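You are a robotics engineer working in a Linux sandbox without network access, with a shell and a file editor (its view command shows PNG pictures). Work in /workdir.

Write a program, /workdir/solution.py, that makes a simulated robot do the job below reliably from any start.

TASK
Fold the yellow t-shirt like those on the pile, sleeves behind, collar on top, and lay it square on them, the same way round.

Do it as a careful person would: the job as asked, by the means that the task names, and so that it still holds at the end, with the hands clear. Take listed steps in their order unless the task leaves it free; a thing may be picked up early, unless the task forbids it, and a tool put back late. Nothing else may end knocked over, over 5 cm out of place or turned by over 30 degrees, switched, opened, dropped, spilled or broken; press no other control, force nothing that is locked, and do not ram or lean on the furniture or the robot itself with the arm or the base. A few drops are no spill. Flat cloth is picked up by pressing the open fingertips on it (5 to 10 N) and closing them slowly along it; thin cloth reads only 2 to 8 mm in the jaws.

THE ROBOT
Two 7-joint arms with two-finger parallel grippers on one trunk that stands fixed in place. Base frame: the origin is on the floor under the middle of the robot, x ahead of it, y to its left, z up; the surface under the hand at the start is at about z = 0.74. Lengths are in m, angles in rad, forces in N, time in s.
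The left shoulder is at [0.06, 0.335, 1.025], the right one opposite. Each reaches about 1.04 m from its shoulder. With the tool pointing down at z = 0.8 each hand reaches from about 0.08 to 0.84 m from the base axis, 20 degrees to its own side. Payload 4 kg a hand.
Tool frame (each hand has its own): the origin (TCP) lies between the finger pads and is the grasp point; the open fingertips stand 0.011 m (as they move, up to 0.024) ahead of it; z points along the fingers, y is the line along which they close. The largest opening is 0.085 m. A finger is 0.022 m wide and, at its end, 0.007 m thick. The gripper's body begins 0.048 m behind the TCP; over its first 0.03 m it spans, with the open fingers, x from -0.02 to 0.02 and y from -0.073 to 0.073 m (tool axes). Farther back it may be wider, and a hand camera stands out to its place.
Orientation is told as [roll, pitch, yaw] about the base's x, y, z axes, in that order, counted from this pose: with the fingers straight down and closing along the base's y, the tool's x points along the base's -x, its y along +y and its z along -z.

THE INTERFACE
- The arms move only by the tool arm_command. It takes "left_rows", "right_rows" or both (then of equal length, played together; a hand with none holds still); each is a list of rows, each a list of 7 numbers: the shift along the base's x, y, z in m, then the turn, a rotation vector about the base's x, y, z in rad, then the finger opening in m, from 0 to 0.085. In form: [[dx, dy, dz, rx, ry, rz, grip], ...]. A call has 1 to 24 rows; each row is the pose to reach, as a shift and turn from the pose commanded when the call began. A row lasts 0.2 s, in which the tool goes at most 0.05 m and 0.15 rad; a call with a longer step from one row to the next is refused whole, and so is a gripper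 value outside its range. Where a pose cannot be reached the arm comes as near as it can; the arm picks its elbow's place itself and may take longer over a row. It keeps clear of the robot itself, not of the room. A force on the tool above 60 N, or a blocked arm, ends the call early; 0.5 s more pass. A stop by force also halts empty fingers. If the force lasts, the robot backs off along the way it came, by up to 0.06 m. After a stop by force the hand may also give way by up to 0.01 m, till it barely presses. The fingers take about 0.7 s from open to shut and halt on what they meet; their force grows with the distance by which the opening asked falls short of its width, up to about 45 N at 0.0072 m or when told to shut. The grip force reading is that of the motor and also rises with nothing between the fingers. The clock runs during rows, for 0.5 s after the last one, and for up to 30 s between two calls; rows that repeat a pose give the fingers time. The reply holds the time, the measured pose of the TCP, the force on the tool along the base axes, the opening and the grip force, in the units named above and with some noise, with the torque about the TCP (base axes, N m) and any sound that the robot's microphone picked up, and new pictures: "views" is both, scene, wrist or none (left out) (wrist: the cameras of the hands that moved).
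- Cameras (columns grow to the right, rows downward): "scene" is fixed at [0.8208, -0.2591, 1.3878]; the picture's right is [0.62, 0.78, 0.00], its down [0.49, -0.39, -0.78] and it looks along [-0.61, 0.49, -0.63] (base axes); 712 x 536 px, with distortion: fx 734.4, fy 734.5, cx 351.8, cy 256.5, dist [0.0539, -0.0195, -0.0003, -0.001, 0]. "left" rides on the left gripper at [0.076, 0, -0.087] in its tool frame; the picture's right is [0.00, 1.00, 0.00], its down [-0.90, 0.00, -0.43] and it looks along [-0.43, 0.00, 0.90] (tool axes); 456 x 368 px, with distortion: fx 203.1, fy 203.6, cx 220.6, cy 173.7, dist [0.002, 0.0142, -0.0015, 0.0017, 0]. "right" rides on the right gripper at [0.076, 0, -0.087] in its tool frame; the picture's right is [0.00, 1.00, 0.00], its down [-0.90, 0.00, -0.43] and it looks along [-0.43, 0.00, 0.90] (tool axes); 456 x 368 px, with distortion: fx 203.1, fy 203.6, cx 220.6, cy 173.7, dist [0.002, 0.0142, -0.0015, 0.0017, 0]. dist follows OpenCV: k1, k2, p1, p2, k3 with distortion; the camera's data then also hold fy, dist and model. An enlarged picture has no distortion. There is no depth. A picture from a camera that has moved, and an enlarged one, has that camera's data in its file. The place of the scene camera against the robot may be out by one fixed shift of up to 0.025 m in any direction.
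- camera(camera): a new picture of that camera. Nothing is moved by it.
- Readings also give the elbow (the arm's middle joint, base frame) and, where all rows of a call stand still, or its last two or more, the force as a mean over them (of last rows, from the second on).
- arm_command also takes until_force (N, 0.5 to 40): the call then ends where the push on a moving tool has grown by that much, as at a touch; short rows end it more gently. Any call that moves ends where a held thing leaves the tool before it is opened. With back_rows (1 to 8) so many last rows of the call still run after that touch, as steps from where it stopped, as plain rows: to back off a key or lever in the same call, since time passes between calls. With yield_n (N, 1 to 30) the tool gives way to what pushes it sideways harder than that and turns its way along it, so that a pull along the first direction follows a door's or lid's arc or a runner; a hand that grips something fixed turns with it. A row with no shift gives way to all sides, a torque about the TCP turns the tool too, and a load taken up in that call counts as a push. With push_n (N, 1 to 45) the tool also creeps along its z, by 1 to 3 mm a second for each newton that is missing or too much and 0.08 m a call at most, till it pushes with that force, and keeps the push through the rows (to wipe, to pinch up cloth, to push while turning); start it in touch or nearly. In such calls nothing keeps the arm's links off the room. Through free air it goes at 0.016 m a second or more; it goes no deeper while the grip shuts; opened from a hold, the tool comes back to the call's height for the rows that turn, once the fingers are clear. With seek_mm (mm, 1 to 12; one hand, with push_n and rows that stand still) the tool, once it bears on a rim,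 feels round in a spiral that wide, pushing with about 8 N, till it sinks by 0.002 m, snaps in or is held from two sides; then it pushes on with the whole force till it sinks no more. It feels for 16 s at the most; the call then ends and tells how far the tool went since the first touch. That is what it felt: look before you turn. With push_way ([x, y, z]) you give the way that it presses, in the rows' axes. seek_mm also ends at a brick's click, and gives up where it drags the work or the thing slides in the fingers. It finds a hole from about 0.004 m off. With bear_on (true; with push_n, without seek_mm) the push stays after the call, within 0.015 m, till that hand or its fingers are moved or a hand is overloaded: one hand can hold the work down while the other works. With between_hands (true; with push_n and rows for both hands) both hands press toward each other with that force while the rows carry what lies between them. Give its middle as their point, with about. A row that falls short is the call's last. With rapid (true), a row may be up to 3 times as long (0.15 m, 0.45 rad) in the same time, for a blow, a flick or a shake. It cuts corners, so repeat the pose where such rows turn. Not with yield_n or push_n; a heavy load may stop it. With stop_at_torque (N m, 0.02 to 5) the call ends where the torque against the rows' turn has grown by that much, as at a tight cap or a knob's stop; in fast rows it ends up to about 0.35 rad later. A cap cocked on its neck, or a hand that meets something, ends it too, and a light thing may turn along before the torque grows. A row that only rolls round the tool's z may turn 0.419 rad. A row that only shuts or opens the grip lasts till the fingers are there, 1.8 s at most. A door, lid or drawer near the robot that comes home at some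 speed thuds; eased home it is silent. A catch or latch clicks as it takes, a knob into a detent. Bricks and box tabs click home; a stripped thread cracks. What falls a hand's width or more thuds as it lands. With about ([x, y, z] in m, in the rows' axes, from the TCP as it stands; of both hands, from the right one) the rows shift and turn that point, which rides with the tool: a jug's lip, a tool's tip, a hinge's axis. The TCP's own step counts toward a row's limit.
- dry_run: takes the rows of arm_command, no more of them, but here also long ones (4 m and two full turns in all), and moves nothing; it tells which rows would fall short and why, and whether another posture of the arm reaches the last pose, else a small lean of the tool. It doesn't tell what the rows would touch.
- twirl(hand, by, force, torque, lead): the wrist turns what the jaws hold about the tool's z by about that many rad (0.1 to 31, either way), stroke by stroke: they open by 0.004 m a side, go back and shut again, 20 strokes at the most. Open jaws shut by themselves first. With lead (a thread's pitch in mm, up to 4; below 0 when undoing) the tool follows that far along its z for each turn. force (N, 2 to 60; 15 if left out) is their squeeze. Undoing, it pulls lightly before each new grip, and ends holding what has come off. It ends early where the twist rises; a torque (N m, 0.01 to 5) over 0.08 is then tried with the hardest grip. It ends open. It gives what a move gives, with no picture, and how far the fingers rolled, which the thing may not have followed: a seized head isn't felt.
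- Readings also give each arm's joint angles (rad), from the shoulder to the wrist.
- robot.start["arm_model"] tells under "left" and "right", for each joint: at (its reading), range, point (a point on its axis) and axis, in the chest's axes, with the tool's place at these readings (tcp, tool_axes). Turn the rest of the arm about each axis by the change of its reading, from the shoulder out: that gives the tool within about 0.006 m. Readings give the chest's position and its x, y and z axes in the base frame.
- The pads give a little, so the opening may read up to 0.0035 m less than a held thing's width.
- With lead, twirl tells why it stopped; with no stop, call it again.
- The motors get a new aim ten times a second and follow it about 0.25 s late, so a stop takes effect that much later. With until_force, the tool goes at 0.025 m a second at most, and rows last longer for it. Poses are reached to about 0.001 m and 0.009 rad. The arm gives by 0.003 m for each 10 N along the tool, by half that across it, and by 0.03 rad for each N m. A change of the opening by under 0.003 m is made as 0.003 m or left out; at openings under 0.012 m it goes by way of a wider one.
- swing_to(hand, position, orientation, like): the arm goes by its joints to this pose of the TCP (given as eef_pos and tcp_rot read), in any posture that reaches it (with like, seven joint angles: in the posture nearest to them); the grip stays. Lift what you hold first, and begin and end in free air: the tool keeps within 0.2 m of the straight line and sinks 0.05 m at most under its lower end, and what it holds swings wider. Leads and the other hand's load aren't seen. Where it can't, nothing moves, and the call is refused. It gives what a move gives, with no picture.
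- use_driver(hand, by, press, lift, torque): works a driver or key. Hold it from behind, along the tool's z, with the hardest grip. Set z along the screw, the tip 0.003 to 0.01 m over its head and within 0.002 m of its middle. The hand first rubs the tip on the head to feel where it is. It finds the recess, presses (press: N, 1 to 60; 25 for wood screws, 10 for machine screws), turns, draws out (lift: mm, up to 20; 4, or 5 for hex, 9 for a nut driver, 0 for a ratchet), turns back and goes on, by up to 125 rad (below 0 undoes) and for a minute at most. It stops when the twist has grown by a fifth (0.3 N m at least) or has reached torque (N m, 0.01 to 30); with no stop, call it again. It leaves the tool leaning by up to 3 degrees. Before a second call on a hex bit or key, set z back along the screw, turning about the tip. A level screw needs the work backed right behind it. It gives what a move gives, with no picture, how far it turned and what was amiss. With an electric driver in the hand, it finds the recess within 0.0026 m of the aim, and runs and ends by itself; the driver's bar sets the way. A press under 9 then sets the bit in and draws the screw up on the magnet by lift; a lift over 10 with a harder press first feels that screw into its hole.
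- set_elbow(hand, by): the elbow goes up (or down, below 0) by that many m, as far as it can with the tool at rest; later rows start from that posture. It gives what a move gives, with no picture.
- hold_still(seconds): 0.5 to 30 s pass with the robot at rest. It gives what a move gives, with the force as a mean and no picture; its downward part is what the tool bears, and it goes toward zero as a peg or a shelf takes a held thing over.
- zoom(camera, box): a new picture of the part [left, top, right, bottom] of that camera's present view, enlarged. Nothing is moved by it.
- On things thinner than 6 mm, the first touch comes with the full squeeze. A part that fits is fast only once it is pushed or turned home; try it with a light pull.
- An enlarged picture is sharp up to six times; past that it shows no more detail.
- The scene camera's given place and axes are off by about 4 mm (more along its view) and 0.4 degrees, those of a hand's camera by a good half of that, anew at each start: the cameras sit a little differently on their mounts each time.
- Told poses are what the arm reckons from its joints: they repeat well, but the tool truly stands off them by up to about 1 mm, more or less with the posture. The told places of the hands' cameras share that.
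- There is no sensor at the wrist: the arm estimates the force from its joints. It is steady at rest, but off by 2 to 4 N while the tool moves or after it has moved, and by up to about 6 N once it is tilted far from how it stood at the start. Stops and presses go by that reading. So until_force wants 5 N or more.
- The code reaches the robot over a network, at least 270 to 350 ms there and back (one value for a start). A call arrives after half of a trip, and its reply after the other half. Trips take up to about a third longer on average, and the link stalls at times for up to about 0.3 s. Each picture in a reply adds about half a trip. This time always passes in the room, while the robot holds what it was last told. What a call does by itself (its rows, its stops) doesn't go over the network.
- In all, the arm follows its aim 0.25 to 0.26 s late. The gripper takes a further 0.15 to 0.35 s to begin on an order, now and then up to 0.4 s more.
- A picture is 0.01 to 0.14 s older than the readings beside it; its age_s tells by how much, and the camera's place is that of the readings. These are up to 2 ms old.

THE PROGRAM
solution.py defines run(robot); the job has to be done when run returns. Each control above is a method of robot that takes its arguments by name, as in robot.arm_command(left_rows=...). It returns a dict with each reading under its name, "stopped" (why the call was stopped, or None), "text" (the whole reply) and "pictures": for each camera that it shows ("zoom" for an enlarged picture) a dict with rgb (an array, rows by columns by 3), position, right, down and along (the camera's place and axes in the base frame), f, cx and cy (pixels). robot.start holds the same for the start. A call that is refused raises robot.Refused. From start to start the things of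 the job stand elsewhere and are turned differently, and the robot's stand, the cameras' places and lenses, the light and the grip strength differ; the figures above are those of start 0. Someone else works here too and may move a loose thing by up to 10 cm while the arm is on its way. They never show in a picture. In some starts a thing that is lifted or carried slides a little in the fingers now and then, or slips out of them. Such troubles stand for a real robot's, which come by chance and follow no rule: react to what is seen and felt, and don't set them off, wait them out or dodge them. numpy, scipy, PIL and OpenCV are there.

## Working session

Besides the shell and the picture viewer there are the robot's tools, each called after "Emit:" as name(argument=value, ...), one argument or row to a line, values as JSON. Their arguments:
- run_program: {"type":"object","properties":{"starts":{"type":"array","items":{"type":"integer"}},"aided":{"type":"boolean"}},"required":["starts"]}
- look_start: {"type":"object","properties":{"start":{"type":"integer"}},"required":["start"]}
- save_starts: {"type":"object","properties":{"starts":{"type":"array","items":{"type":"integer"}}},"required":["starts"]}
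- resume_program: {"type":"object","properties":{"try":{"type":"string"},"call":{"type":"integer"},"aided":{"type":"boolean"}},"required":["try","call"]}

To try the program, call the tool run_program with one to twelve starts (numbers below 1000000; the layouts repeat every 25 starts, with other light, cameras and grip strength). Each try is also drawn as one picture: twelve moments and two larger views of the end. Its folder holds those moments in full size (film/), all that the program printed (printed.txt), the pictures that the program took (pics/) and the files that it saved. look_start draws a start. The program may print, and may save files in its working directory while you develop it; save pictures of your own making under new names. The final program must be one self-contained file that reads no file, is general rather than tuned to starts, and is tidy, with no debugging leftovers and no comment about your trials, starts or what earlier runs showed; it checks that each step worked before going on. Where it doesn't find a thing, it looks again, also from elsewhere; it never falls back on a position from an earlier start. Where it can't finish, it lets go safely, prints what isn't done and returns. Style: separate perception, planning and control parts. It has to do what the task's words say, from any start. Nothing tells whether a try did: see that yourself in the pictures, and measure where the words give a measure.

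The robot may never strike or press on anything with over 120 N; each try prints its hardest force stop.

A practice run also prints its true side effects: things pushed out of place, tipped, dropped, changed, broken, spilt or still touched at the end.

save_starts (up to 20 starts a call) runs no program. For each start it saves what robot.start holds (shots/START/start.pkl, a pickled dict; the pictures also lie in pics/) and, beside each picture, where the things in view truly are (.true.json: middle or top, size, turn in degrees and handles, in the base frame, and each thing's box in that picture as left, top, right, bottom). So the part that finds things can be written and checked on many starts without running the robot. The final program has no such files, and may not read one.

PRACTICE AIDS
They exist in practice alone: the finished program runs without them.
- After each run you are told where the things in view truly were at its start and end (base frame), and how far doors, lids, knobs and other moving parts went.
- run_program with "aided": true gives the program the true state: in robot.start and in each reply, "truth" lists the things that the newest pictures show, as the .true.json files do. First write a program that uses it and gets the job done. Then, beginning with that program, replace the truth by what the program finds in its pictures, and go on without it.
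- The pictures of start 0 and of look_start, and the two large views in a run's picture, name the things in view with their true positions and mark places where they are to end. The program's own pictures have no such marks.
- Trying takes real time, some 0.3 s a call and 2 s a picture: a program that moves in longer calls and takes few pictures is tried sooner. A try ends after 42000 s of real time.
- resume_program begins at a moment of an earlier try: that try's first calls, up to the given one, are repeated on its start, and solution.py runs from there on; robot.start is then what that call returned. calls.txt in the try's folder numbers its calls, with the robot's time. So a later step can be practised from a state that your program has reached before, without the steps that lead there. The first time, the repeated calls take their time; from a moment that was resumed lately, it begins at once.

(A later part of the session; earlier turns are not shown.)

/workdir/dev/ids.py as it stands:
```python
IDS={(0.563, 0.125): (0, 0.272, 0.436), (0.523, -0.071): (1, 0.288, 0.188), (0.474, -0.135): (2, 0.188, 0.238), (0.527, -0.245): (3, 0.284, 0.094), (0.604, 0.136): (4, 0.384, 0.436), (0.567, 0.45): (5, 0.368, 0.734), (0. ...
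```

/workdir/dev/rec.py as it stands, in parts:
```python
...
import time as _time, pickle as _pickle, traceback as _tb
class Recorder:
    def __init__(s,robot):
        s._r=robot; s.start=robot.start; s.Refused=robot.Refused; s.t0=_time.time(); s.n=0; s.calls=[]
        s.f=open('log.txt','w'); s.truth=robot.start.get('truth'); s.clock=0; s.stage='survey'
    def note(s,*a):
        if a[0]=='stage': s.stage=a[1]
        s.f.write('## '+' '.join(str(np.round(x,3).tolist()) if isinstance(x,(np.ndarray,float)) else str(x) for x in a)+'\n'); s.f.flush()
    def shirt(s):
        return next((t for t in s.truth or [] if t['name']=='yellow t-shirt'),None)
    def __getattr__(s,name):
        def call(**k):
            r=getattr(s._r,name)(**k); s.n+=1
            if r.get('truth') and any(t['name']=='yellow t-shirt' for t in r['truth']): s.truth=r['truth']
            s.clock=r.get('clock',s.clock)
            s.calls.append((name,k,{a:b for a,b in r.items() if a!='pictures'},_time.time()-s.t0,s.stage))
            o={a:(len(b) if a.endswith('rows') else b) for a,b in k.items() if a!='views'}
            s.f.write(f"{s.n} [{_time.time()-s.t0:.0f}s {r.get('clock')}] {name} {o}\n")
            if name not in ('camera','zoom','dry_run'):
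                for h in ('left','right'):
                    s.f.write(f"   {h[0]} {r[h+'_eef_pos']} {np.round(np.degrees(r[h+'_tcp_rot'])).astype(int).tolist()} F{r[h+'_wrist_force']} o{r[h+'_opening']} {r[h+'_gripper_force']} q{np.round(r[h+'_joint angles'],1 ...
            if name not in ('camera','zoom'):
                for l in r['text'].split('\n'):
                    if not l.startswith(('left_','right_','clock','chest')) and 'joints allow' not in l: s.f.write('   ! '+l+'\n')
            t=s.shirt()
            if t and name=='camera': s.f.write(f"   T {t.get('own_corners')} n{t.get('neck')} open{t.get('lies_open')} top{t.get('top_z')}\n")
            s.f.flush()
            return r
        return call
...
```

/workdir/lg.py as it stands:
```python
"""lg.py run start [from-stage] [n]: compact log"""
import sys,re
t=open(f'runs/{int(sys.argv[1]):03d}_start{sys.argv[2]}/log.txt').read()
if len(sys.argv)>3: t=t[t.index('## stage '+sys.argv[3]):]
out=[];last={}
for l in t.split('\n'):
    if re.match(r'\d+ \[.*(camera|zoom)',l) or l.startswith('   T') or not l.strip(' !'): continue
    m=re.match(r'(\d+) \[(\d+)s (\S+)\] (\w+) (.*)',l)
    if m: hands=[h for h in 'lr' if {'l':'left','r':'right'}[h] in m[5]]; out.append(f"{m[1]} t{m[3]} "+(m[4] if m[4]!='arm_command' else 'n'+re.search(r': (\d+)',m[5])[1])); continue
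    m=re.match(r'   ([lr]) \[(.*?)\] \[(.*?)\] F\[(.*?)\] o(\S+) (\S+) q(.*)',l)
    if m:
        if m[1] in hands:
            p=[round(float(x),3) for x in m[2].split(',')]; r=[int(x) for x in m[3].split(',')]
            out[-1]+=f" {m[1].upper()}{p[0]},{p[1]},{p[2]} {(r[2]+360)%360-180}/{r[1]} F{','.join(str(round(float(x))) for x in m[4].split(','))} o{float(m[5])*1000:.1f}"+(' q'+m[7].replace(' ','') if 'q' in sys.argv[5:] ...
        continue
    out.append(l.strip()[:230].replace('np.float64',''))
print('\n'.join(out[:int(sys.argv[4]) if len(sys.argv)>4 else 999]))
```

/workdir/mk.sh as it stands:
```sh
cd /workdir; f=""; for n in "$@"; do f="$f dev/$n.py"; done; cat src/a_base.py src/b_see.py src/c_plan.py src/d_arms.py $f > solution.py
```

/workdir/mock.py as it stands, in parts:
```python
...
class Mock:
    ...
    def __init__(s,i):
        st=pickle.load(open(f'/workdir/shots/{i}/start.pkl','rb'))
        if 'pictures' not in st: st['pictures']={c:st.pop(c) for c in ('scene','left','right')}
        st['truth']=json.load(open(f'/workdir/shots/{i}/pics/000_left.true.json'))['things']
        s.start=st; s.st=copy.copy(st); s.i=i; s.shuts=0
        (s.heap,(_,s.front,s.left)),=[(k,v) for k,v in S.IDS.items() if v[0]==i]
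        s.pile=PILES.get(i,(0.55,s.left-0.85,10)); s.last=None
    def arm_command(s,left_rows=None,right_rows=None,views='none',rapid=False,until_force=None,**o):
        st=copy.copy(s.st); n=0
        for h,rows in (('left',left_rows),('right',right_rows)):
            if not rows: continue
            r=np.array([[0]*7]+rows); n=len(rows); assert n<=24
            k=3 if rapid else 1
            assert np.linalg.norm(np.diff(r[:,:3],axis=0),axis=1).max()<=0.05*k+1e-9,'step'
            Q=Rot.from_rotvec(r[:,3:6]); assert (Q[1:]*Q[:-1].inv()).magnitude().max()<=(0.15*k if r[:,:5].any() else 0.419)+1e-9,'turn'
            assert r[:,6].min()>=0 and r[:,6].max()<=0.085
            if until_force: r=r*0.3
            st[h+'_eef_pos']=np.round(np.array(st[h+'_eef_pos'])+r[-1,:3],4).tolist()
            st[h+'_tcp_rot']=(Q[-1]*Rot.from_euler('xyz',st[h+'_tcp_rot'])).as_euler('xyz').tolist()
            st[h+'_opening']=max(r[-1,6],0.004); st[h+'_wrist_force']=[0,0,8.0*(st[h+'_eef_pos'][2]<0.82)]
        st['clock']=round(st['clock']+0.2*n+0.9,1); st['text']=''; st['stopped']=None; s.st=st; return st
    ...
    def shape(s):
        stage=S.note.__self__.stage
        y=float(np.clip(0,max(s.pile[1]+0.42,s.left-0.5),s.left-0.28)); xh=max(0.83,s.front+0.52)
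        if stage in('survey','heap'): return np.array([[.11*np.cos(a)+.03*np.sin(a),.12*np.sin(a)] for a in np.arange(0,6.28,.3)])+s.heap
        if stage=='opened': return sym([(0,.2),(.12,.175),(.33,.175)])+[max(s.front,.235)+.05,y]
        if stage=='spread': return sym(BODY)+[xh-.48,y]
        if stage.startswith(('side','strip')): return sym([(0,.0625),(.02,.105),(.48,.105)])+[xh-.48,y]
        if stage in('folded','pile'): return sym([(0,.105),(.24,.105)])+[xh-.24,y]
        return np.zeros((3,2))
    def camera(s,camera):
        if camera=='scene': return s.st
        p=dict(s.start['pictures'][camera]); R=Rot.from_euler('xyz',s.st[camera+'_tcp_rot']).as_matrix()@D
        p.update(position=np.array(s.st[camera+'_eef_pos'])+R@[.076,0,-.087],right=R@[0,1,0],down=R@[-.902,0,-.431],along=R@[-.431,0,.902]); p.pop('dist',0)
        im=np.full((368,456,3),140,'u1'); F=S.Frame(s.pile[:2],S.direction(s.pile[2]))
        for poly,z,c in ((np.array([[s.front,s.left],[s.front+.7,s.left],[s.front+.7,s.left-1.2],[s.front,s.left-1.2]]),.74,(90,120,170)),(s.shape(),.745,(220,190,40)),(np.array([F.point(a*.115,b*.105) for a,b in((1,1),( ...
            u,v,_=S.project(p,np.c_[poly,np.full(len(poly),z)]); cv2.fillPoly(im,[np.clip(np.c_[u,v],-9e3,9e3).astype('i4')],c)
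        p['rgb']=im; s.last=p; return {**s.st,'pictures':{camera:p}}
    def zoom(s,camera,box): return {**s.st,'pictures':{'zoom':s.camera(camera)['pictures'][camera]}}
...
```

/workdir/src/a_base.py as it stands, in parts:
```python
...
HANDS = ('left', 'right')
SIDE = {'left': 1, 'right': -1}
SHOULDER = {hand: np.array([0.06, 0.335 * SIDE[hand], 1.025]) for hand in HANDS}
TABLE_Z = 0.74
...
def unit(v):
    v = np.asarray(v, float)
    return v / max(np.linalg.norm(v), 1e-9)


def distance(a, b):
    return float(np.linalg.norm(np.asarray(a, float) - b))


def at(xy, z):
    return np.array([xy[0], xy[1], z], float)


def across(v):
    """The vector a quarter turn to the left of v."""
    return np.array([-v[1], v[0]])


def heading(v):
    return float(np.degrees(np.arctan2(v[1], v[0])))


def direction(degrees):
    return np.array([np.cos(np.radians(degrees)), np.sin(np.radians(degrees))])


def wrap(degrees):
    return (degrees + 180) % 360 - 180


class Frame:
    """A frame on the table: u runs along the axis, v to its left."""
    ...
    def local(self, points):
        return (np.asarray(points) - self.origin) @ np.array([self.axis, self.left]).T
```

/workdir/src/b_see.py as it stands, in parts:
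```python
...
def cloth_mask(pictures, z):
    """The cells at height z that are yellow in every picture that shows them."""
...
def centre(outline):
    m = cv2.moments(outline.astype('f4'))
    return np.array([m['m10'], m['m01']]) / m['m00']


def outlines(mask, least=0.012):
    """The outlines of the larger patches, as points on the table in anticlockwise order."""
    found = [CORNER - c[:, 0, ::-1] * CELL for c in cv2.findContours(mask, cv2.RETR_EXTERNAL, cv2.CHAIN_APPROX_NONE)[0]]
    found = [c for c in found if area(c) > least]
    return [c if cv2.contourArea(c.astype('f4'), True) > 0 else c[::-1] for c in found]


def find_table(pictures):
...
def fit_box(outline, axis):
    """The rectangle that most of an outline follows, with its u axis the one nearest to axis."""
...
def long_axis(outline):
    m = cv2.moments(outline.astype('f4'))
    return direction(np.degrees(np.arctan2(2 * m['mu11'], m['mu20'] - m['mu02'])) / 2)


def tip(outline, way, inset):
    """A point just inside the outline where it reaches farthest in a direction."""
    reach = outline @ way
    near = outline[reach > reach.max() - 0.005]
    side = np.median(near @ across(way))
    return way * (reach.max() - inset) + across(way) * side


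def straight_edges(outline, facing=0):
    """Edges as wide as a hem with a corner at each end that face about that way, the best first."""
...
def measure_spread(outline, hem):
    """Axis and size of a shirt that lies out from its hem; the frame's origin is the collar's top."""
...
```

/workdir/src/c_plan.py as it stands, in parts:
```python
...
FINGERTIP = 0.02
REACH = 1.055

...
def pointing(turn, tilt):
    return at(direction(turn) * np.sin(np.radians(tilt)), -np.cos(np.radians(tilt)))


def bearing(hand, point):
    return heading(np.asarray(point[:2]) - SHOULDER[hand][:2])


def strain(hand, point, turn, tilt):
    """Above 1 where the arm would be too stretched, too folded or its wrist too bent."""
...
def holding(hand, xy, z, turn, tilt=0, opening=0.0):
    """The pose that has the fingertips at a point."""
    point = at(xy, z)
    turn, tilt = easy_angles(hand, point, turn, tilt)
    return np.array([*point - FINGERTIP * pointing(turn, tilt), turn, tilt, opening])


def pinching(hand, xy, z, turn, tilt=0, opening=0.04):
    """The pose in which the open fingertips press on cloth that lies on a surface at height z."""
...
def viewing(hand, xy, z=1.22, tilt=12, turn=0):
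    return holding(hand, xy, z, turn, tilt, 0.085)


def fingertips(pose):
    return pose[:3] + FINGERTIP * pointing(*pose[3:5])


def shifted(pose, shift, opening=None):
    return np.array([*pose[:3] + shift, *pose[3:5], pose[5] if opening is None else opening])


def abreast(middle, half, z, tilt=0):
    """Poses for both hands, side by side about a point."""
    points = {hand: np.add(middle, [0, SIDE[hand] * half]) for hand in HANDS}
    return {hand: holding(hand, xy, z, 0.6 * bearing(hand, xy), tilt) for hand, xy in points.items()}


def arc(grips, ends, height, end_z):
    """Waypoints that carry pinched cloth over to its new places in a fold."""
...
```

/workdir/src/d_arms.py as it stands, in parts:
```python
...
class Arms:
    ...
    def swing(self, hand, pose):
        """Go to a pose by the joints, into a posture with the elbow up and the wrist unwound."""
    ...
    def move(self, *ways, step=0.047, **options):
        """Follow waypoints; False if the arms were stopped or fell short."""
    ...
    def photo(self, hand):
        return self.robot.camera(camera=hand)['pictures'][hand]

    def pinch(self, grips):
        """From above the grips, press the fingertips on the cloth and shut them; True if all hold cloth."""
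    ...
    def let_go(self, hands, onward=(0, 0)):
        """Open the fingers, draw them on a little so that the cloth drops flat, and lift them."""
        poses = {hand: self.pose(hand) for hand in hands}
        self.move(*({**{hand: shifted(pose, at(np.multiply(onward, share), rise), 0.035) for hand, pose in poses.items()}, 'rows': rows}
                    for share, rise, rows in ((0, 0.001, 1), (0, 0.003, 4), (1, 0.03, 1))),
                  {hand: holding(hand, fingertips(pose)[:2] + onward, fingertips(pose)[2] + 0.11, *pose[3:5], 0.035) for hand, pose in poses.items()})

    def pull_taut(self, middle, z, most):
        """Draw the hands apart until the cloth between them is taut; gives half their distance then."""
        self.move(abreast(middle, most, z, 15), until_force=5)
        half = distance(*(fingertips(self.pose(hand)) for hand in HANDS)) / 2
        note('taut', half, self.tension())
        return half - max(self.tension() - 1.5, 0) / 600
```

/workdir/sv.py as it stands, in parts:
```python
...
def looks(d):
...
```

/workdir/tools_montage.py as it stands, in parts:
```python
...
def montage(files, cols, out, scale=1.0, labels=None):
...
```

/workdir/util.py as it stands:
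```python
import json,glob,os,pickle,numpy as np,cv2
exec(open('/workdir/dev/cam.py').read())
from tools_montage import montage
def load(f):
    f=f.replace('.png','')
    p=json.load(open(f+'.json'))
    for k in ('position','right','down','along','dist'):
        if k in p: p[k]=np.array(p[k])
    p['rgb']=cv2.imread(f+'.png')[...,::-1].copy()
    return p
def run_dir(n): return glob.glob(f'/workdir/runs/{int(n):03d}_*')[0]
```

```bash
cd /workdir; python - <<'E'
from sv import *
import solution as S
for s in (24,0,1,2,4,23,13,3):
    d=f'runs/009_start{s}'
    c=pickle.load(open(d+'/calls.pkl','rb'))
    for n,k,r,t,st in c:
        T=[x for x in r.get('truth',[]) if x['name']=='yellow t-shirt']
        if n=='camera' and st=='laid' and T:
            T=T[0]; print(s,np.round(np.array(T['own_corners'])-T['neck'],3).tolist(),T['top_z'],T['lies_open'])
ims=[];lab=[]
for s in (24,1,2):
    d=f'runs/009_start{s}'
    for stage,files in looks(d):
        for f in files:
            if stage in('laid',) and 'zoom' in f or 'scene' in f: ims.append(cv2.resize(cv2.imread(f),(480,380))); lab.append(f'{s} {stage}')
montage(ims,3,'tmp/a.png',1.0,lab)
E
```

```text
24 [[-0.035, 0.023, 0.036], [-0.047, -0.189, 0.003], [-0.093, -0.197, -0.012], [-0.059, 0.019, 0.04]] 0.819 0.36
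0 [[-0.06, 0.044, 0.032], [-0.019, -0.174, -0.011], [-0.006, -0.255, -0.008], [-0.096, 0.013, 0.041]] 0.812 0.39
1 [[-0.019, -0.017, 0.032], [-0.061, -0.214, 0.015], [-0.073, -0.233, -0.01], [-0.063, -0.005, 0.042]] 0.816 0.37
2 [[-0.034, 0.038, 0.008], [-0.066, -0.151, -0.008], [-0.145, -0.171, -0.044], [-0.049, 0.056, 0.009]] 0.812 0.37
3 [[-0.049, 0.021, 0.009], [-0.1, -0.175, 0.047], [-0.082, -0.217, 0.051], [-0.069, 0.032, 0.008]] 0.806 0.38
```

View /workdir/tmp/a.png

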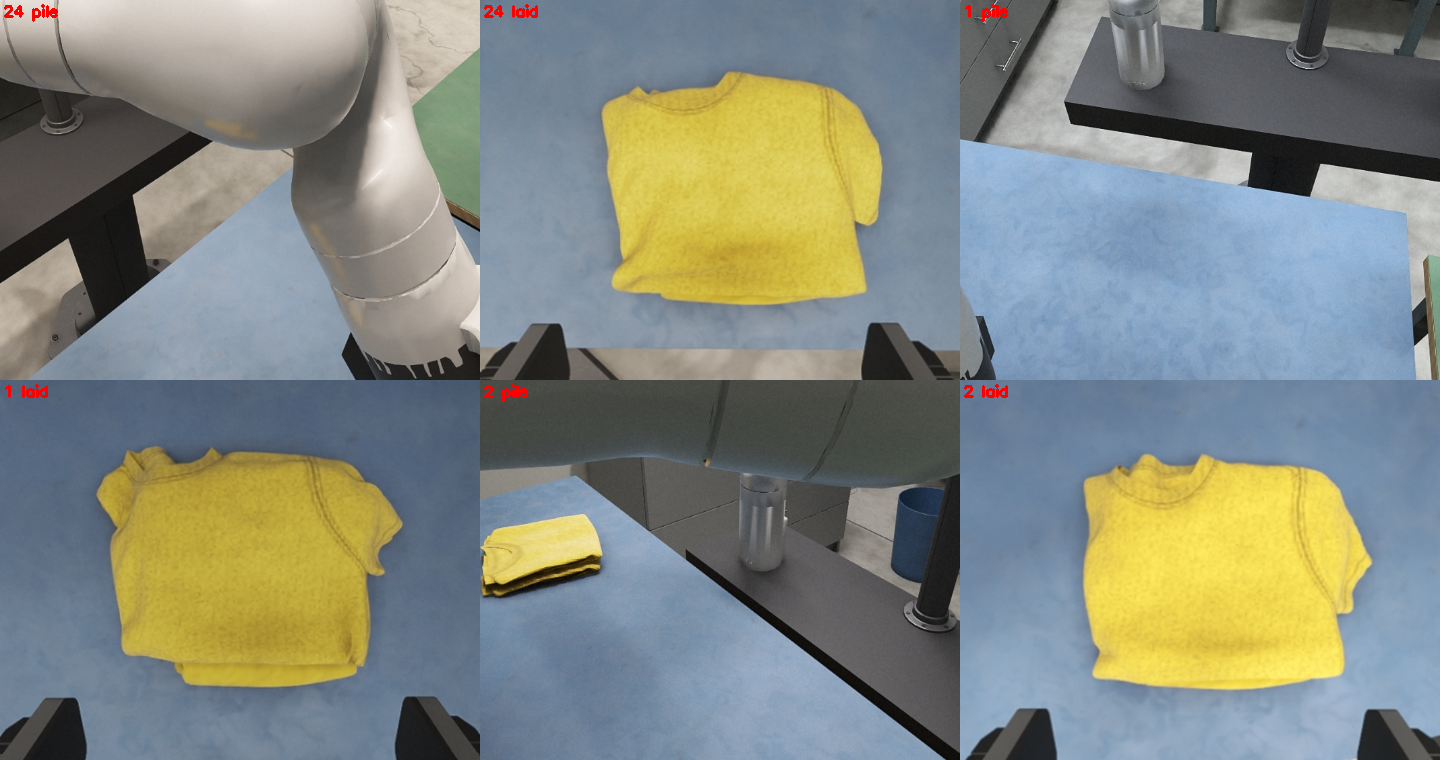

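```bash
cd /workdir; python - <<'E'
p='src/c_plan.py'; s=open(p).read()
s=s.replace("REACH = 1.055","REACH = 1.035")
s+='''

def pushing(hand, xy, z, way):
    """The pose in which the open fingers, side by side, push in a direction with their tips at a point."""
    towards = bearing(hand, xy)
    ahead = abs(wrap(heading(way) - towards)) < 90
    turn = towards + wrap(heading(way if ahead else -way) - towards)
    tilt = next((k for k in range(21 if ahead else -6, 60, 3) if strain(hand, at(xy, z + 0.011), turn, k) < 1), 30)
    tips = at(xy, z + 0.011 * abs(np.sin(np.radians(tilt))))
    return np.array([*tips - 0.011 * pointing(turn, tilt), turn, tilt, 0.085])


def corners(frame, length, width):
    return np.array([frame.point(a * length / 2, b * width / 2) for a, b in ((1, 1), (-1, 1), (-1, -1), (1, -1))])


def place_in_reach(pile, table, keep_off):
    """The nearest place on the table for the pile at which the left hand reaches all along its left side."""
    shifts = np.mgrid[-0.3:0.151:0.01, 0:0.451:0.01].reshape(2, -1).T.round(3)
    for shift in sorted(shifts, key=np.linalg.norm):
        frame = Frame(pile.origin + shift, pile.axis)
        if (max(distance(at(frame.point(u, 0.08), z), SHOULDER['left']) for u, z in ((0.125, 1.01), (-0.105, 0.80))) < REACH
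                and (not shift.any() or corners(frame, 0.245, 0.215)[:, 0].min() > table.front + 0.01
                     and abs(frame.local(keep_off)).max(1).min() > 0.16)):
            return frame.origin
    return None


def next_push(pile, target):
    """Where the fingers meet the pile, the side's inward direction, and the push that brings it nearest to a target."""
    error = target - pile.origin
    normal, half = max(((pile.axis, 0.118), (-pile.axis, 0.118), (pile.left, 0.106), (-pile.left, 0.106)), key=lambda side: side[0] @ error)
    way = direction(heading(normal) + np.clip(wrap(heading(error) - heading(normal)), -20, 20))
    return pile.origin - way * half / (way @ normal), normal, way * min(error @ way, error @ normal / (way @ normal))
'''
open(p,'w').write(s)
E
cat > dev/e7.py <<'E'

class Job:
    def __init__(self, robot):
        self.robot = robot
        self.arms = Arms(robot)

    def survey(self):
        A = self.arms
        views = {'left': viewing('left', [0.5, 0.25], tilt=15), 'right': viewing('right', [0.5, -0.4], tilt=15)}
        for hand in (HANDS if A.pose('right')[1] < -0.2 else HANDS[::-1]):
            A.swing(hand, views[hand])
        pictures = [A.photo(hand) for hand in HANDS]
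        self.table = find_table(pictures)
        found = outlines(cloth_mask(pictures, 0.765))
        boxes = [fit_box(o, (1, 0)) for o in found]
        k = int(np.argmax([b.fill for b in boxes]))
        self.pile = boxes[k].frame
        self.where = centre(found[1 - k])
        self.y = float(np.clip(0, max(self.pile.origin[1] + 0.42, self.table.left - 0.5), self.table.left - 0.28))
        self.hem_x = max(0.83, self.table.front + 0.52)
        self.near_x = max(self.table.front, 0.235) + 0.07
        note('table', self.table, self.pile.origin, self.pile.heading, self.y)

    def look(self, label, middle=None, z=0.745, spread=0.17):
        A = self.arms
        note('stage', label)
        middle = self.where if middle is None else middle
        views = {hand: viewing(hand, [np.clip(middle[0] - 0.07, 0.42, 0.62), middle[1] + SIDE[hand] * spread]) for hand in HANDS}
        if not A.move(views): A.move(views)
        pictures = [A.photo(hand) for hand in HANDS]
        self.robot.zoom(camera='left', box=[150, 5, 410, 215]); self.robot.zoom(camera='right', box=[30, 5, 290, 215])
        found = [o for o in outlines(cloth_mask(pictures, z)) if distance(centre(o), self.pile.origin) > 0.12]
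        outline = max(found, key=area)
        self.where = centre(outline)
        return outline

    def hover(self, grips, order=None, height=0.10):
        A = self.arms
        hover = {hand: holding(hand, fingertips(p)[:2], fingertips(p)[2] + height, *p[3:6]) for hand, p in grips.items()}
        note('grips', *grips.values())
        for hands in order or [list(grips)]:
            way = {hand: hover[hand] for hand in hands}
            if not A.move(way): A.move(way)
        return {hand: A.photo(hand) for hand in grips}

    def take(self, grips, order=None):
        note('stage', 'hover')
        self.hover(grips, order)
        ok = self.arms.pinch(grips)
        if not ok: print('EMPTY', end=' ')
        return ok

    def parked(self, hand):
        return {hand: viewing(hand, [0.42, SIDE[hand] * max(0.35, SIDE[hand] * self.y + 0.42)], 1.15)}

    def open_out(self, outline, angle):
        A = self.arms
        way = direction(heading(long_axis(outline)) + angle)
        way *= np.sign(way[1])
        def grip(hand, outline):
            return pinching(hand, tip(outline, way * SIDE[hand], 0.005), TABLE_Z, heading(way * SIDE[hand]), -12, 0.045)
        grips = {hand: grip(hand, outline) for hand in HANDS}
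        note('stage', 'hover')
        for hand, picture in self.hover(grips, height=0.13).items():
            point = tip(outline, way * SIDE[hand], 0)
            near = np.vstack([np.zeros((0, 2)), *outlines(cloth_mask([picture], 0.745), 0.002)])
            near = near[np.linalg.norm(near - point, axis=1) < 0.035]
            if len(near) > 10:
                grips[hand] = grip(hand, near)
                note('refined', hand, (tip(near, way * SIDE[hand], 0) - point) @ np.array([way, across(way)]).T * SIDE[hand])
        ok = A.pinch(grips)
        top = [self.near_x + 0.40, self.y]
        ok = A.move({hand: shifted(p, [0, 0, 0.06], 0.0) for hand, p in grips.items()}, abreast(top, 0.14, 1.26, 15)) and ok
        half = A.pull_taut(top, 1.26, 0.26)
        A.move(abreast(top, half, 1.15, 9), abreast([self.near_x + 0.04, self.y], half, 0.78), abreast([self.near_x, self.y], half - 0.012, 0.765))
        A.let_go(HANDS)

    def spread_by_hem(self, hem, drag):
        A = self.arms
        line = unit(hem.left - hem.right)
        grips = {hand: pinching(hand, corner + 0.015 * (hem.inward - SIDE[hand] * line), TABLE_Z, heading(-hem.inward))
                 for hand, corner in zip(HANDS, hem[:2])}
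        self.take(grips)
        top = [0.50, self.y]
        half = distance(hem.left, hem.right) / 2 - 0.045
        A.move({hand: shifted(p, [0, -0.015 * SIDE[hand], 0.06], 0.0) for hand, p in grips.items()}, abreast(top, half, 1.27, 15))
        half = A.pull_taut(top, 1.27, 0.19)
        start = self.hem_x - 0.015 - 0.47 - drag
        A.move(abreast([start, self.y], half, 1.25, 15), abreast([start + 0.16, self.y], half, 1.10, 6), abreast([self.hem_x - 0.07, self.y], half, 0.795),
               {**abreast([self.hem_x - 0.015, self.y], half, 0.752), 'step': 0.03})
        A.let_go(HANDS, (0.02, 0))

    def fold_over(self, F, side, points, release, order=None):
        A = self.arms
        grips, ends, height, spots = {}, {}, {}, {}
        for hand, (xy, turn, tilt, opening, line) in points.items():
            grips[hand] = pinching(hand, xy, TABLE_Z, turn, tilt, opening)
            u, v = F.local(xy)
            v -= side * opening / 2 * abs(direction(grips[hand][3]) @ F.axis) * 0.5
            spots[hand] = F.point(u, side * (2 * line + (0.008 if release == 'sweep' else 0)) - v)
            ends[hand] = holding(hand, spots[hand], 0.762, *grips[hand][3:5])
            height[hand] = 0.5 * max(side * v - line, 0.04)
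        self.take(grips, order)
        A.move(*arc(grips, ends, height, 0.762), step=0.04)
        if release == 'plain':
            A.let_go(list(points), -side * F.left * 0.015)
            return
        def low(z, opening, sweep=0, rows=1):
            way = {'rows': rows}
            for hand in points:
                along = across(direction(ends[hand][3])); along *= -np.sign(along @ F.left * side)
                way[hand] = pinching(hand, spots[hand] + along * sweep, z, *ends[hand][3:5], max(opening, 0.011)); way[hand][5] = opening
            return way
        if release == 'iron':
            A.move(low(0.742, 0, rows=2))
            A.move(low(0.742, 0.02, rows=2), low(0.742, 0.06, rows=5), low(0.742, 0.06, rows=2), low(0.79, 0.06), low(0.86, 0.06))
        else:
            A.move(low(0.748, 0), low(0.748, 0.03, rows=2), low(0.748, 0.03, rows=3), low(0.748, 0.03, 0.045, 3), low(0.79, 0.03, 0.055), low(0.86, 0.03, 0.055))

    def fold_sides(self, shirt, opening, release, seam):
        A = self.arms; F = shirt.frame
        u, v = F.local(shirt.outline).T
        for same, other in (HANDS, HANDS[::-1]):
            side = SIDE[same]
            sleeve = F.point(0.075, side * 0.155) if seam else tip(shirt.outline[u < 0.23], side * F.left, 0.010)
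            corner = shirt.outline[np.argmax(u + side * v)] - 0.014 * F.axis - (opening / 2 - 0.003) * side * F.left
            A.move(self.parked(other))
            self.fold_over(F, side, {same: (corner, bearing(same, corner), 0, opening, 0.101), other: (sleeve, bearing(other, sleeve), 39, opening, 0.104)}, release, [[same], [other]])
            A.move({other: holding(other, F.point(0.05, -side * 0.15), 0.95, 0, 20, 0.05)})
        outline = self.look('strip')
        for same in HANDS:
            side = SIDE[same]
            point = tip(outline, side * F.left, 0.008)
            u, v = F.local(point)
            if side * v > 0.125:
                print('tuck', same, round(u, 2), round(v, 3), end=' ')
                other = HANDS[same == 'left']
                A.move(self.parked(other))
                self.fold_over(F, side, {same: (point, bearing(same, point), 0, 0.025, 0.06 if u < 0.22 else 0.1)}, 'sweep')
                outline = self.look('tucked')
        return outline

    def fold_in_half(self, outline, axis, inset):
        A = self.arms
        box = fit_box(outline, axis); F = box.frame
        u, v = F.local(outline).T
        top, bottom = np.percentile(u[(abs(v) < 0.08) & (u < 0)], 10), np.median(u[(abs(v) < 0.09) & (u > 0)])
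        print('strip', round(box.width, 3), round(box.fill, 2), end=' ')
        side = box.width / 2 - 0.022
        start = top + 0.014 + inset
        grips = {hand: pinching(hand, F.point(start, SIDE[hand] * side), TABLE_Z, F.heading - SIDE[hand] * 35, 15, 0.035) for hand in HANDS}
        self.take(grips)
        span = top + bottom - 2 * start - 0.025
        path = [(0.02, 0.045), (0.09, 0.12), (0.17, 0.165), (span - 0.155, 0.155), (span - 0.06, 0.06), (span - 0.02, 0.022)]
        A.move(*({hand: holding(hand, F.point(start + s, SIDE[hand] * side), TABLE_Z + h, F.heading - SIDE[hand] * (35 - 10 * s / span), 15) for hand in HANDS} for s, h in path))
        A.let_go(HANDS, F.axis * 0.04)

    def look_at_pile(self, label, z=0.777):
        A = self.arms; F = self.pile
        note('stage', label)
        way = {'right': viewing('right', F.point(-0.08, 0.02), 1.12, 24, F.heading)}
        if not A.move(way): A.move(way)
        picture = A.photo('right'); self.robot.zoom(camera='right', box=[110, 50, 330, 228])
        box = fit_box(min(outlines(cloth_mask([picture], z)), key=lambda o: distance(centre(o), F.origin)), F.axis)
        self.pile = box.frame
        return box

    def slide_pile(self, target, z):
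        A = self.arms
        for _ in range(3):
            if distance(target, self.pile.origin) < 0.02:
                return True
            contact, normal, shift = next_push(self.pile, target)
            def pose(xy, z):
                return {'right': pushing('right', xy, z, normal)}
            start, end = contact - normal * 0.045, contact + shift - normal * 0.011
            note('push', contact, shift)
            if not A.move(pose(start, 0.92)): A.move(pose(start, 0.92))
            A.move(pose(start, 0.79), {**pose(start, 0.746), 'step': 0.025}, pose(contact - normal * 0.02, 0.746), {**pose(end, 0.746), 'step': 0.02},
                   pose(end - normal * 0.03, 0.75), pose(end - normal * 0.04, 0.90))
            self.pile = Frame(self.pile.origin + shift, self.pile.axis)
            self.look_at_pile('pushed', z)

    def carry(self, box, length, drag, top=0.781):
        A = self.arms; F = box.frame; P = self.pile
        half = box.width / 2 - 0.02
        hang = length - 0.018
        turns = {'left': -50, 'right': 15}; tilts = {'left': 33, 'right': 15}
        start = -box.length / 2 + 0.018
        grips = {hand: pinching(hand, F.point(start, SIDE[hand] * half), TABLE_Z + 0.001, F.heading + turns[hand], tilts[hand], 0.04) for hand in HANDS}
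        end = -0.118 + 0.018
        path = [(end + hang + drag, top + hang + 0.015), (end + hang * 0.5 + drag * 0.7, top + hang * 0.5 + 0.015), (end + 0.015, top + 0.04), (end, top + 0.02)]
        def pair(F, u, v, z):
            return {hand: holding(hand, F.point(u, v + SIDE[hand] * (half - 0.003)), z, F.heading + turns[hand] - (25 if hand == 'right' and F is P else 0), tilts[hand]) for hand in HANDS}
        self.take(grips)
        A.move(pair(F, start + 0.04, 0, 0.83), pair(F, start + 0.13, 0, 0.96), pair(F, start + 0.13, 0, top + hang + 0.05))
        A.move(pair(P, path[0][0] - 0.03, 0.02, top + hang + 0.05), pair(P, path[0][0], 0, top + hang + 0.04), step=0.035)
        A.move(*(pair(P, u, 0, z) for u, z in path), step=0.04)
        A.let_go(HANDS, -P.axis * 0.015)
        A.move(self.parked('left'))


PLAN = {0: (.035, 'plain', 0, .012), 24: (.035, 'iron', 0, .012), 23: (.035, 'sweep', 0, .012),
        3: (.035, 'plain', 0, .028), 16: (.035, 'iron', 0, .028), 13: (.035, 'sweep', 0, .028),
        10: (.022, 'plain', 0, .012), 5: (.022, 'iron', 0, .012), 6: (.022, 'sweep', 0, .028),
        8: (.028, 'plain', 1, .012), 18: (.028, 'iron', 1, .028), 21: (.028, 'sweep', 1, .012)}

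def run(robot):
    sid = IDS[min(IDS, key=lambda k: distance(k, robot.shirt()['centre'][:2]))][0]
    opening, release, seam, inset = PLAN[sid]
    J = Job(robot); A = J.arms
    J.survey()
    outline = J.look('heap', spread=0.14)
    for angle in (-33, 0, 0):
        J.open_out(outline, angle)
        outline = J.look('opened', [J.near_x + 0.2, J.y])
        edges = straight_edges(outline)
        if edges and edges[0].flaw < 0.05: break
        print('no hem', end=' ')
    else: return
    J.spread_by_hem(edges[0], 0.025 if J.hem_x < 0.86 else 0.07)
    outline = J.look('spread', [J.hem_x - 0.25, J.y])
    shirt = measure_spread(outline, straight_edges(outline)[0])
    if shirt.length < 0.41 or not 0.29 < shirt.width < 0.38: print('bad spread'); return
    J.fold_in_half(J.fold_sides(shirt, opening, release, seam), shirt.frame.axis, inset)
    outline = J.look('folded', z=0.75)
    box = fit_box(outline, shirt.frame.axis)
    print('folded', round(box.length, 3), round(box.width, 3), round(box.fill, 2), end=' ')
    A.move(J.parked('left'))
    home = J.look_at_pile('pile').frame.origin
    J.slide_pile(place_in_reach(J.pile, J.table, outline), 0.777)
    P = J.pile
    J.carry(box, max(box.length, shirt.length - box.length), 0.01)
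    box = J.look_at_pile('laid', 0.795)
    print('laid', round(box.length, 3), round(box.width, 3), round(box.fill, 2), P.local(box.frame.origin).round(3), round(box.frame.heading - P.heading))
    note('stage', 'stereo')
    A.move({'right': shifted(A.pose('right'), at(P.left * 0.07, 0))}); robot.zoom(camera='right', box=[135, 50, 355, 228])
    note('stage', 'low')
    A.move({'right': holding('right', P.point(-0.12, 0), 0.90, bearing('right', P.origin), 69, 0.085)}); robot.camera(camera='right')
    J.slide_pile(home, 0.795)
E
python - <<'E'
s=open('/workdir/mock.py').read()
s=s.replace("if stage=='opened'","if stage=='hover': return s.prev\n        if stage=='opened'")
s=s.replace("for poly,z,c in (","s.prev=s.shape()\n        for poly,z,c in (")
s=s.replace("if stage in('folded','pile')","if stage in('folded','pile','pushed')")
s=s.replace("        st=copy.copy(s.st); n=0\n","        st=copy.copy(s.st); n=0\n        if S.LAST.get('push') is not None: s.pile=(*(np.array(s.pile[:2])+S.LAST.pop('push')[1]),s.pile[2])\n")
s=s.replace("y=float(np.clip(0,max(s.pile[1]+0.42","y=float(np.clip(0,max(s.pile0[1]+0.42").replace("s.last=None","s.last=None; s.pile0=s.pile")
open('/workdir/mock.py','w').write(s)
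s=open('/workdir/dev/rec.py').read()
s=s.replace("class Recorder:","LAST={}\nclass Recorder:").replace("        if a[0]=='stage': s.stage=a[1]\n","        if a[0]=='stage': s.stage=a[1]\n        LAST[a[0]]=a[1:]\n")
open('/workdir/dev/rec.py','w').write(s)
E
sh mk.sh ids e7 rec; python mock.py 0 24 23 3 16 13 10 5 6 8 18 21; grep -H '## push' tmp/mock{0,24,23,3,16,13,10,5,6,18}.txt
```

```text
strip 0.212 0.98 folded 0.24 0.208 0.99 laid 0.222 0.203 0.98 [-0.001  0.001] 0
 clock 139.3
strip 0.212 0.97 folded 0.236 0.208 0.99 laid 0.22 0.202 0.99 [-0.001  0.001] 0
 clock 145.1
strip 0.21 0.97 folded 0.238 0.206 0.98 laid 0.222 0.203 0.98 [-0.001  0.001] 0
 clock 141.5
strip 0.212 0.98 folded 0.238 0.206 0.98 laid 0.22 0.204 0.97 [-0.002  0.001] 0
 clock 163.7
strip 0.212 0.98 folded 0.238 0.206 0.99 laid 0.222 0.203 0.98 [-0.001  0.001] 0
 clock 161.5
strip 0.21 0.97 folded 0.24 0.206 0.98 laid 0.222 0.203 0.98 [-0.003  0.001] 0
 clock 165.7
strip 0.211 0.97 folded 0.238 0.206 0.98 laid 0.222 0.203 0.98 [-0.003  0.001] 0
 clock 140.9
strip 0.212 0.98 folded 0.238 0.208 0.98 laid 0.222 0.203 0.98 [-0.001  0.001] 0
 clock 143.5
strip 0.211 0.97 folded 0.24 0.208 0.98 laid 0.222 0.202 0.97 [-0.003  0.001] 0
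 clock 180.3
strip 0.21 0.97 folded 0.238 0.206 0.98 laid 0.222 0.203 0.98 [-0.001  0.001] 0
 clock 137.9
strip 0.212 0.98 folded 0.238 0.206 0.99 laid 0.222 0.203 0.98 [-0.001  0.001] 0
 clock 163.1
strip 0.21 0.97 folded 0.238 0.206 0.98 laid 0.222 0.202 0.98 [-0.001  0.001] 0
 clock 138.1
tmp/mock3.txt:## push [0.517, -0.94] [-0.038, 0.218]
tmp/mock3.txt:## push [0.438, -0.499] [0.039, -0.219]
tmp/mock16.txt:## push [0.743, -0.766] [-0.135, 0.161]
tmp/mock16.txt:## push [0.445, -0.411] [0.137, -0.163]
tmp/mock13.txt:## push [0.542, -0.853] [-0.02, 0.1]
tmp/mock13.txt:## push [0.474, -0.536] [0.022, -0.1]
tmp/mock6.txt:## push [0.684, -0.759] [-0.033, 0.082]
tmp/mock6.txt:## push [0.726, -0.568] [-0.046, -0.002]
tmp/mock6.txt:## push [0.517, -0.468] [0.034, -0.083]
tmp/mock6.txt:## push [0.476, -0.661] [0.048, 0.002]
tmp/mock18.txt:## push [0.668, -0.78] [-0.03, 0.07]
tmp/mock18.txt:## push [0.549, -0.517] [0.032, -0.07]/workdir/solution.py:409: UserWarning: Gimbal lock detected. Setting third angle to zero since it is not possible to uniquely determine all angles.
  self.state = self.robot.arm_command(**{hand + '_rows': self.rows(hand, poses) for hand, poses in part.items()}, **options)
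```

```bash
cd /workdir; python - <<'E'
p='src/c_plan.py'; s=open(p).read()
s=s.replace("    for shift in sorted(shifts, key=np.linalg.norm):\n","    for shift in sorted(shifts, key=lambda s: np.linalg.norm(s) * (2 if 18 < (heading(s) - pile.heading) % 90 < 72 else 1)):\n")
open(p,'w').write(s)
p='dev/e7.py'; s=open(p).read()
s=s.replace("            A.move(self.parked(other))\n            self.fold_over(F, side, {same: (corner","            A.move({other: holding(other, F.point(0.08, -side * 0.14), 0.90, bearing(other, sleeve), 39, opening)})\n            self.fold_over(F, side, {same: (corner")
s=s.replace("F.point(0.05, -side * 0.15), 0.95, 0, 20, 0.05)","F.point(0.12, -side * 0.22), 0.95, 0, 20, 0.05)")
s=s.replace("69, 0.085","66, 0.085")
open(p,'w').write(s)
E
sh mk.sh ids e7 rec; python mock.py 6 3 16 2>&1 | cut -c1-150; grep -H '## push' tmp/mock{3,16,6}.txt; python lg.py 2>/dev/null; grep -A1 -E 'stage (laid|stereo|low)' tmp/mock3.txt | head
```

```text
/workdir/solution.py:409: UserWarning: Gimbal lock detected. Setting third angle to zero since it is not possible to uniquely determine all angles.
  self.state = self.robot.arm_command(**{hand + '_rows': self.rows(hand, poses) for hand, poses in part.items()}, **options)
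strip 0.211 0.97 folded 0.24 0.208 0.98 laid 0.222 0.202 0.97 [-0.001  0.001] 0
 clock 160.3
strip 0.212 0.98 folded 0.238 0.206 0.98 laid 0.22 0.203 0.98 [-0.002  0.001] 0
 clock 159.7
strip 0.212 0.98 folded 0.238 0.206 0.99 laid 0.222 0.203 0.98 [-0.001  0.001] 0
 clock 157.5
tmp/mock3.txt:## push [0.512, -0.939] [-0.03, 0.23]
tmp/mock3.txt:## push [0.452, -0.488] [0.031, -0.231]
tmp/mock16.txt:## push [0.743, -0.766] [-0.135, 0.161]
tmp/mock16.txt:## push [0.445, -0.411] [0.137, -0.163]
tmp/mock6.txt:## push [0.668, -0.759] [-0.03, 0.12]
tmp/mock6.txt:## push [0.581, -0.428] [0.032, -0.121]
## stage laid
94 [3s 144.4] arm_command {'right_rows': 5}
--
## stage stereo
97 [3s 145.7] arm_command {'right_rows': 2}
--
## stage low
99 [3s 147.8] arm_command {'right_rows': 6}
```

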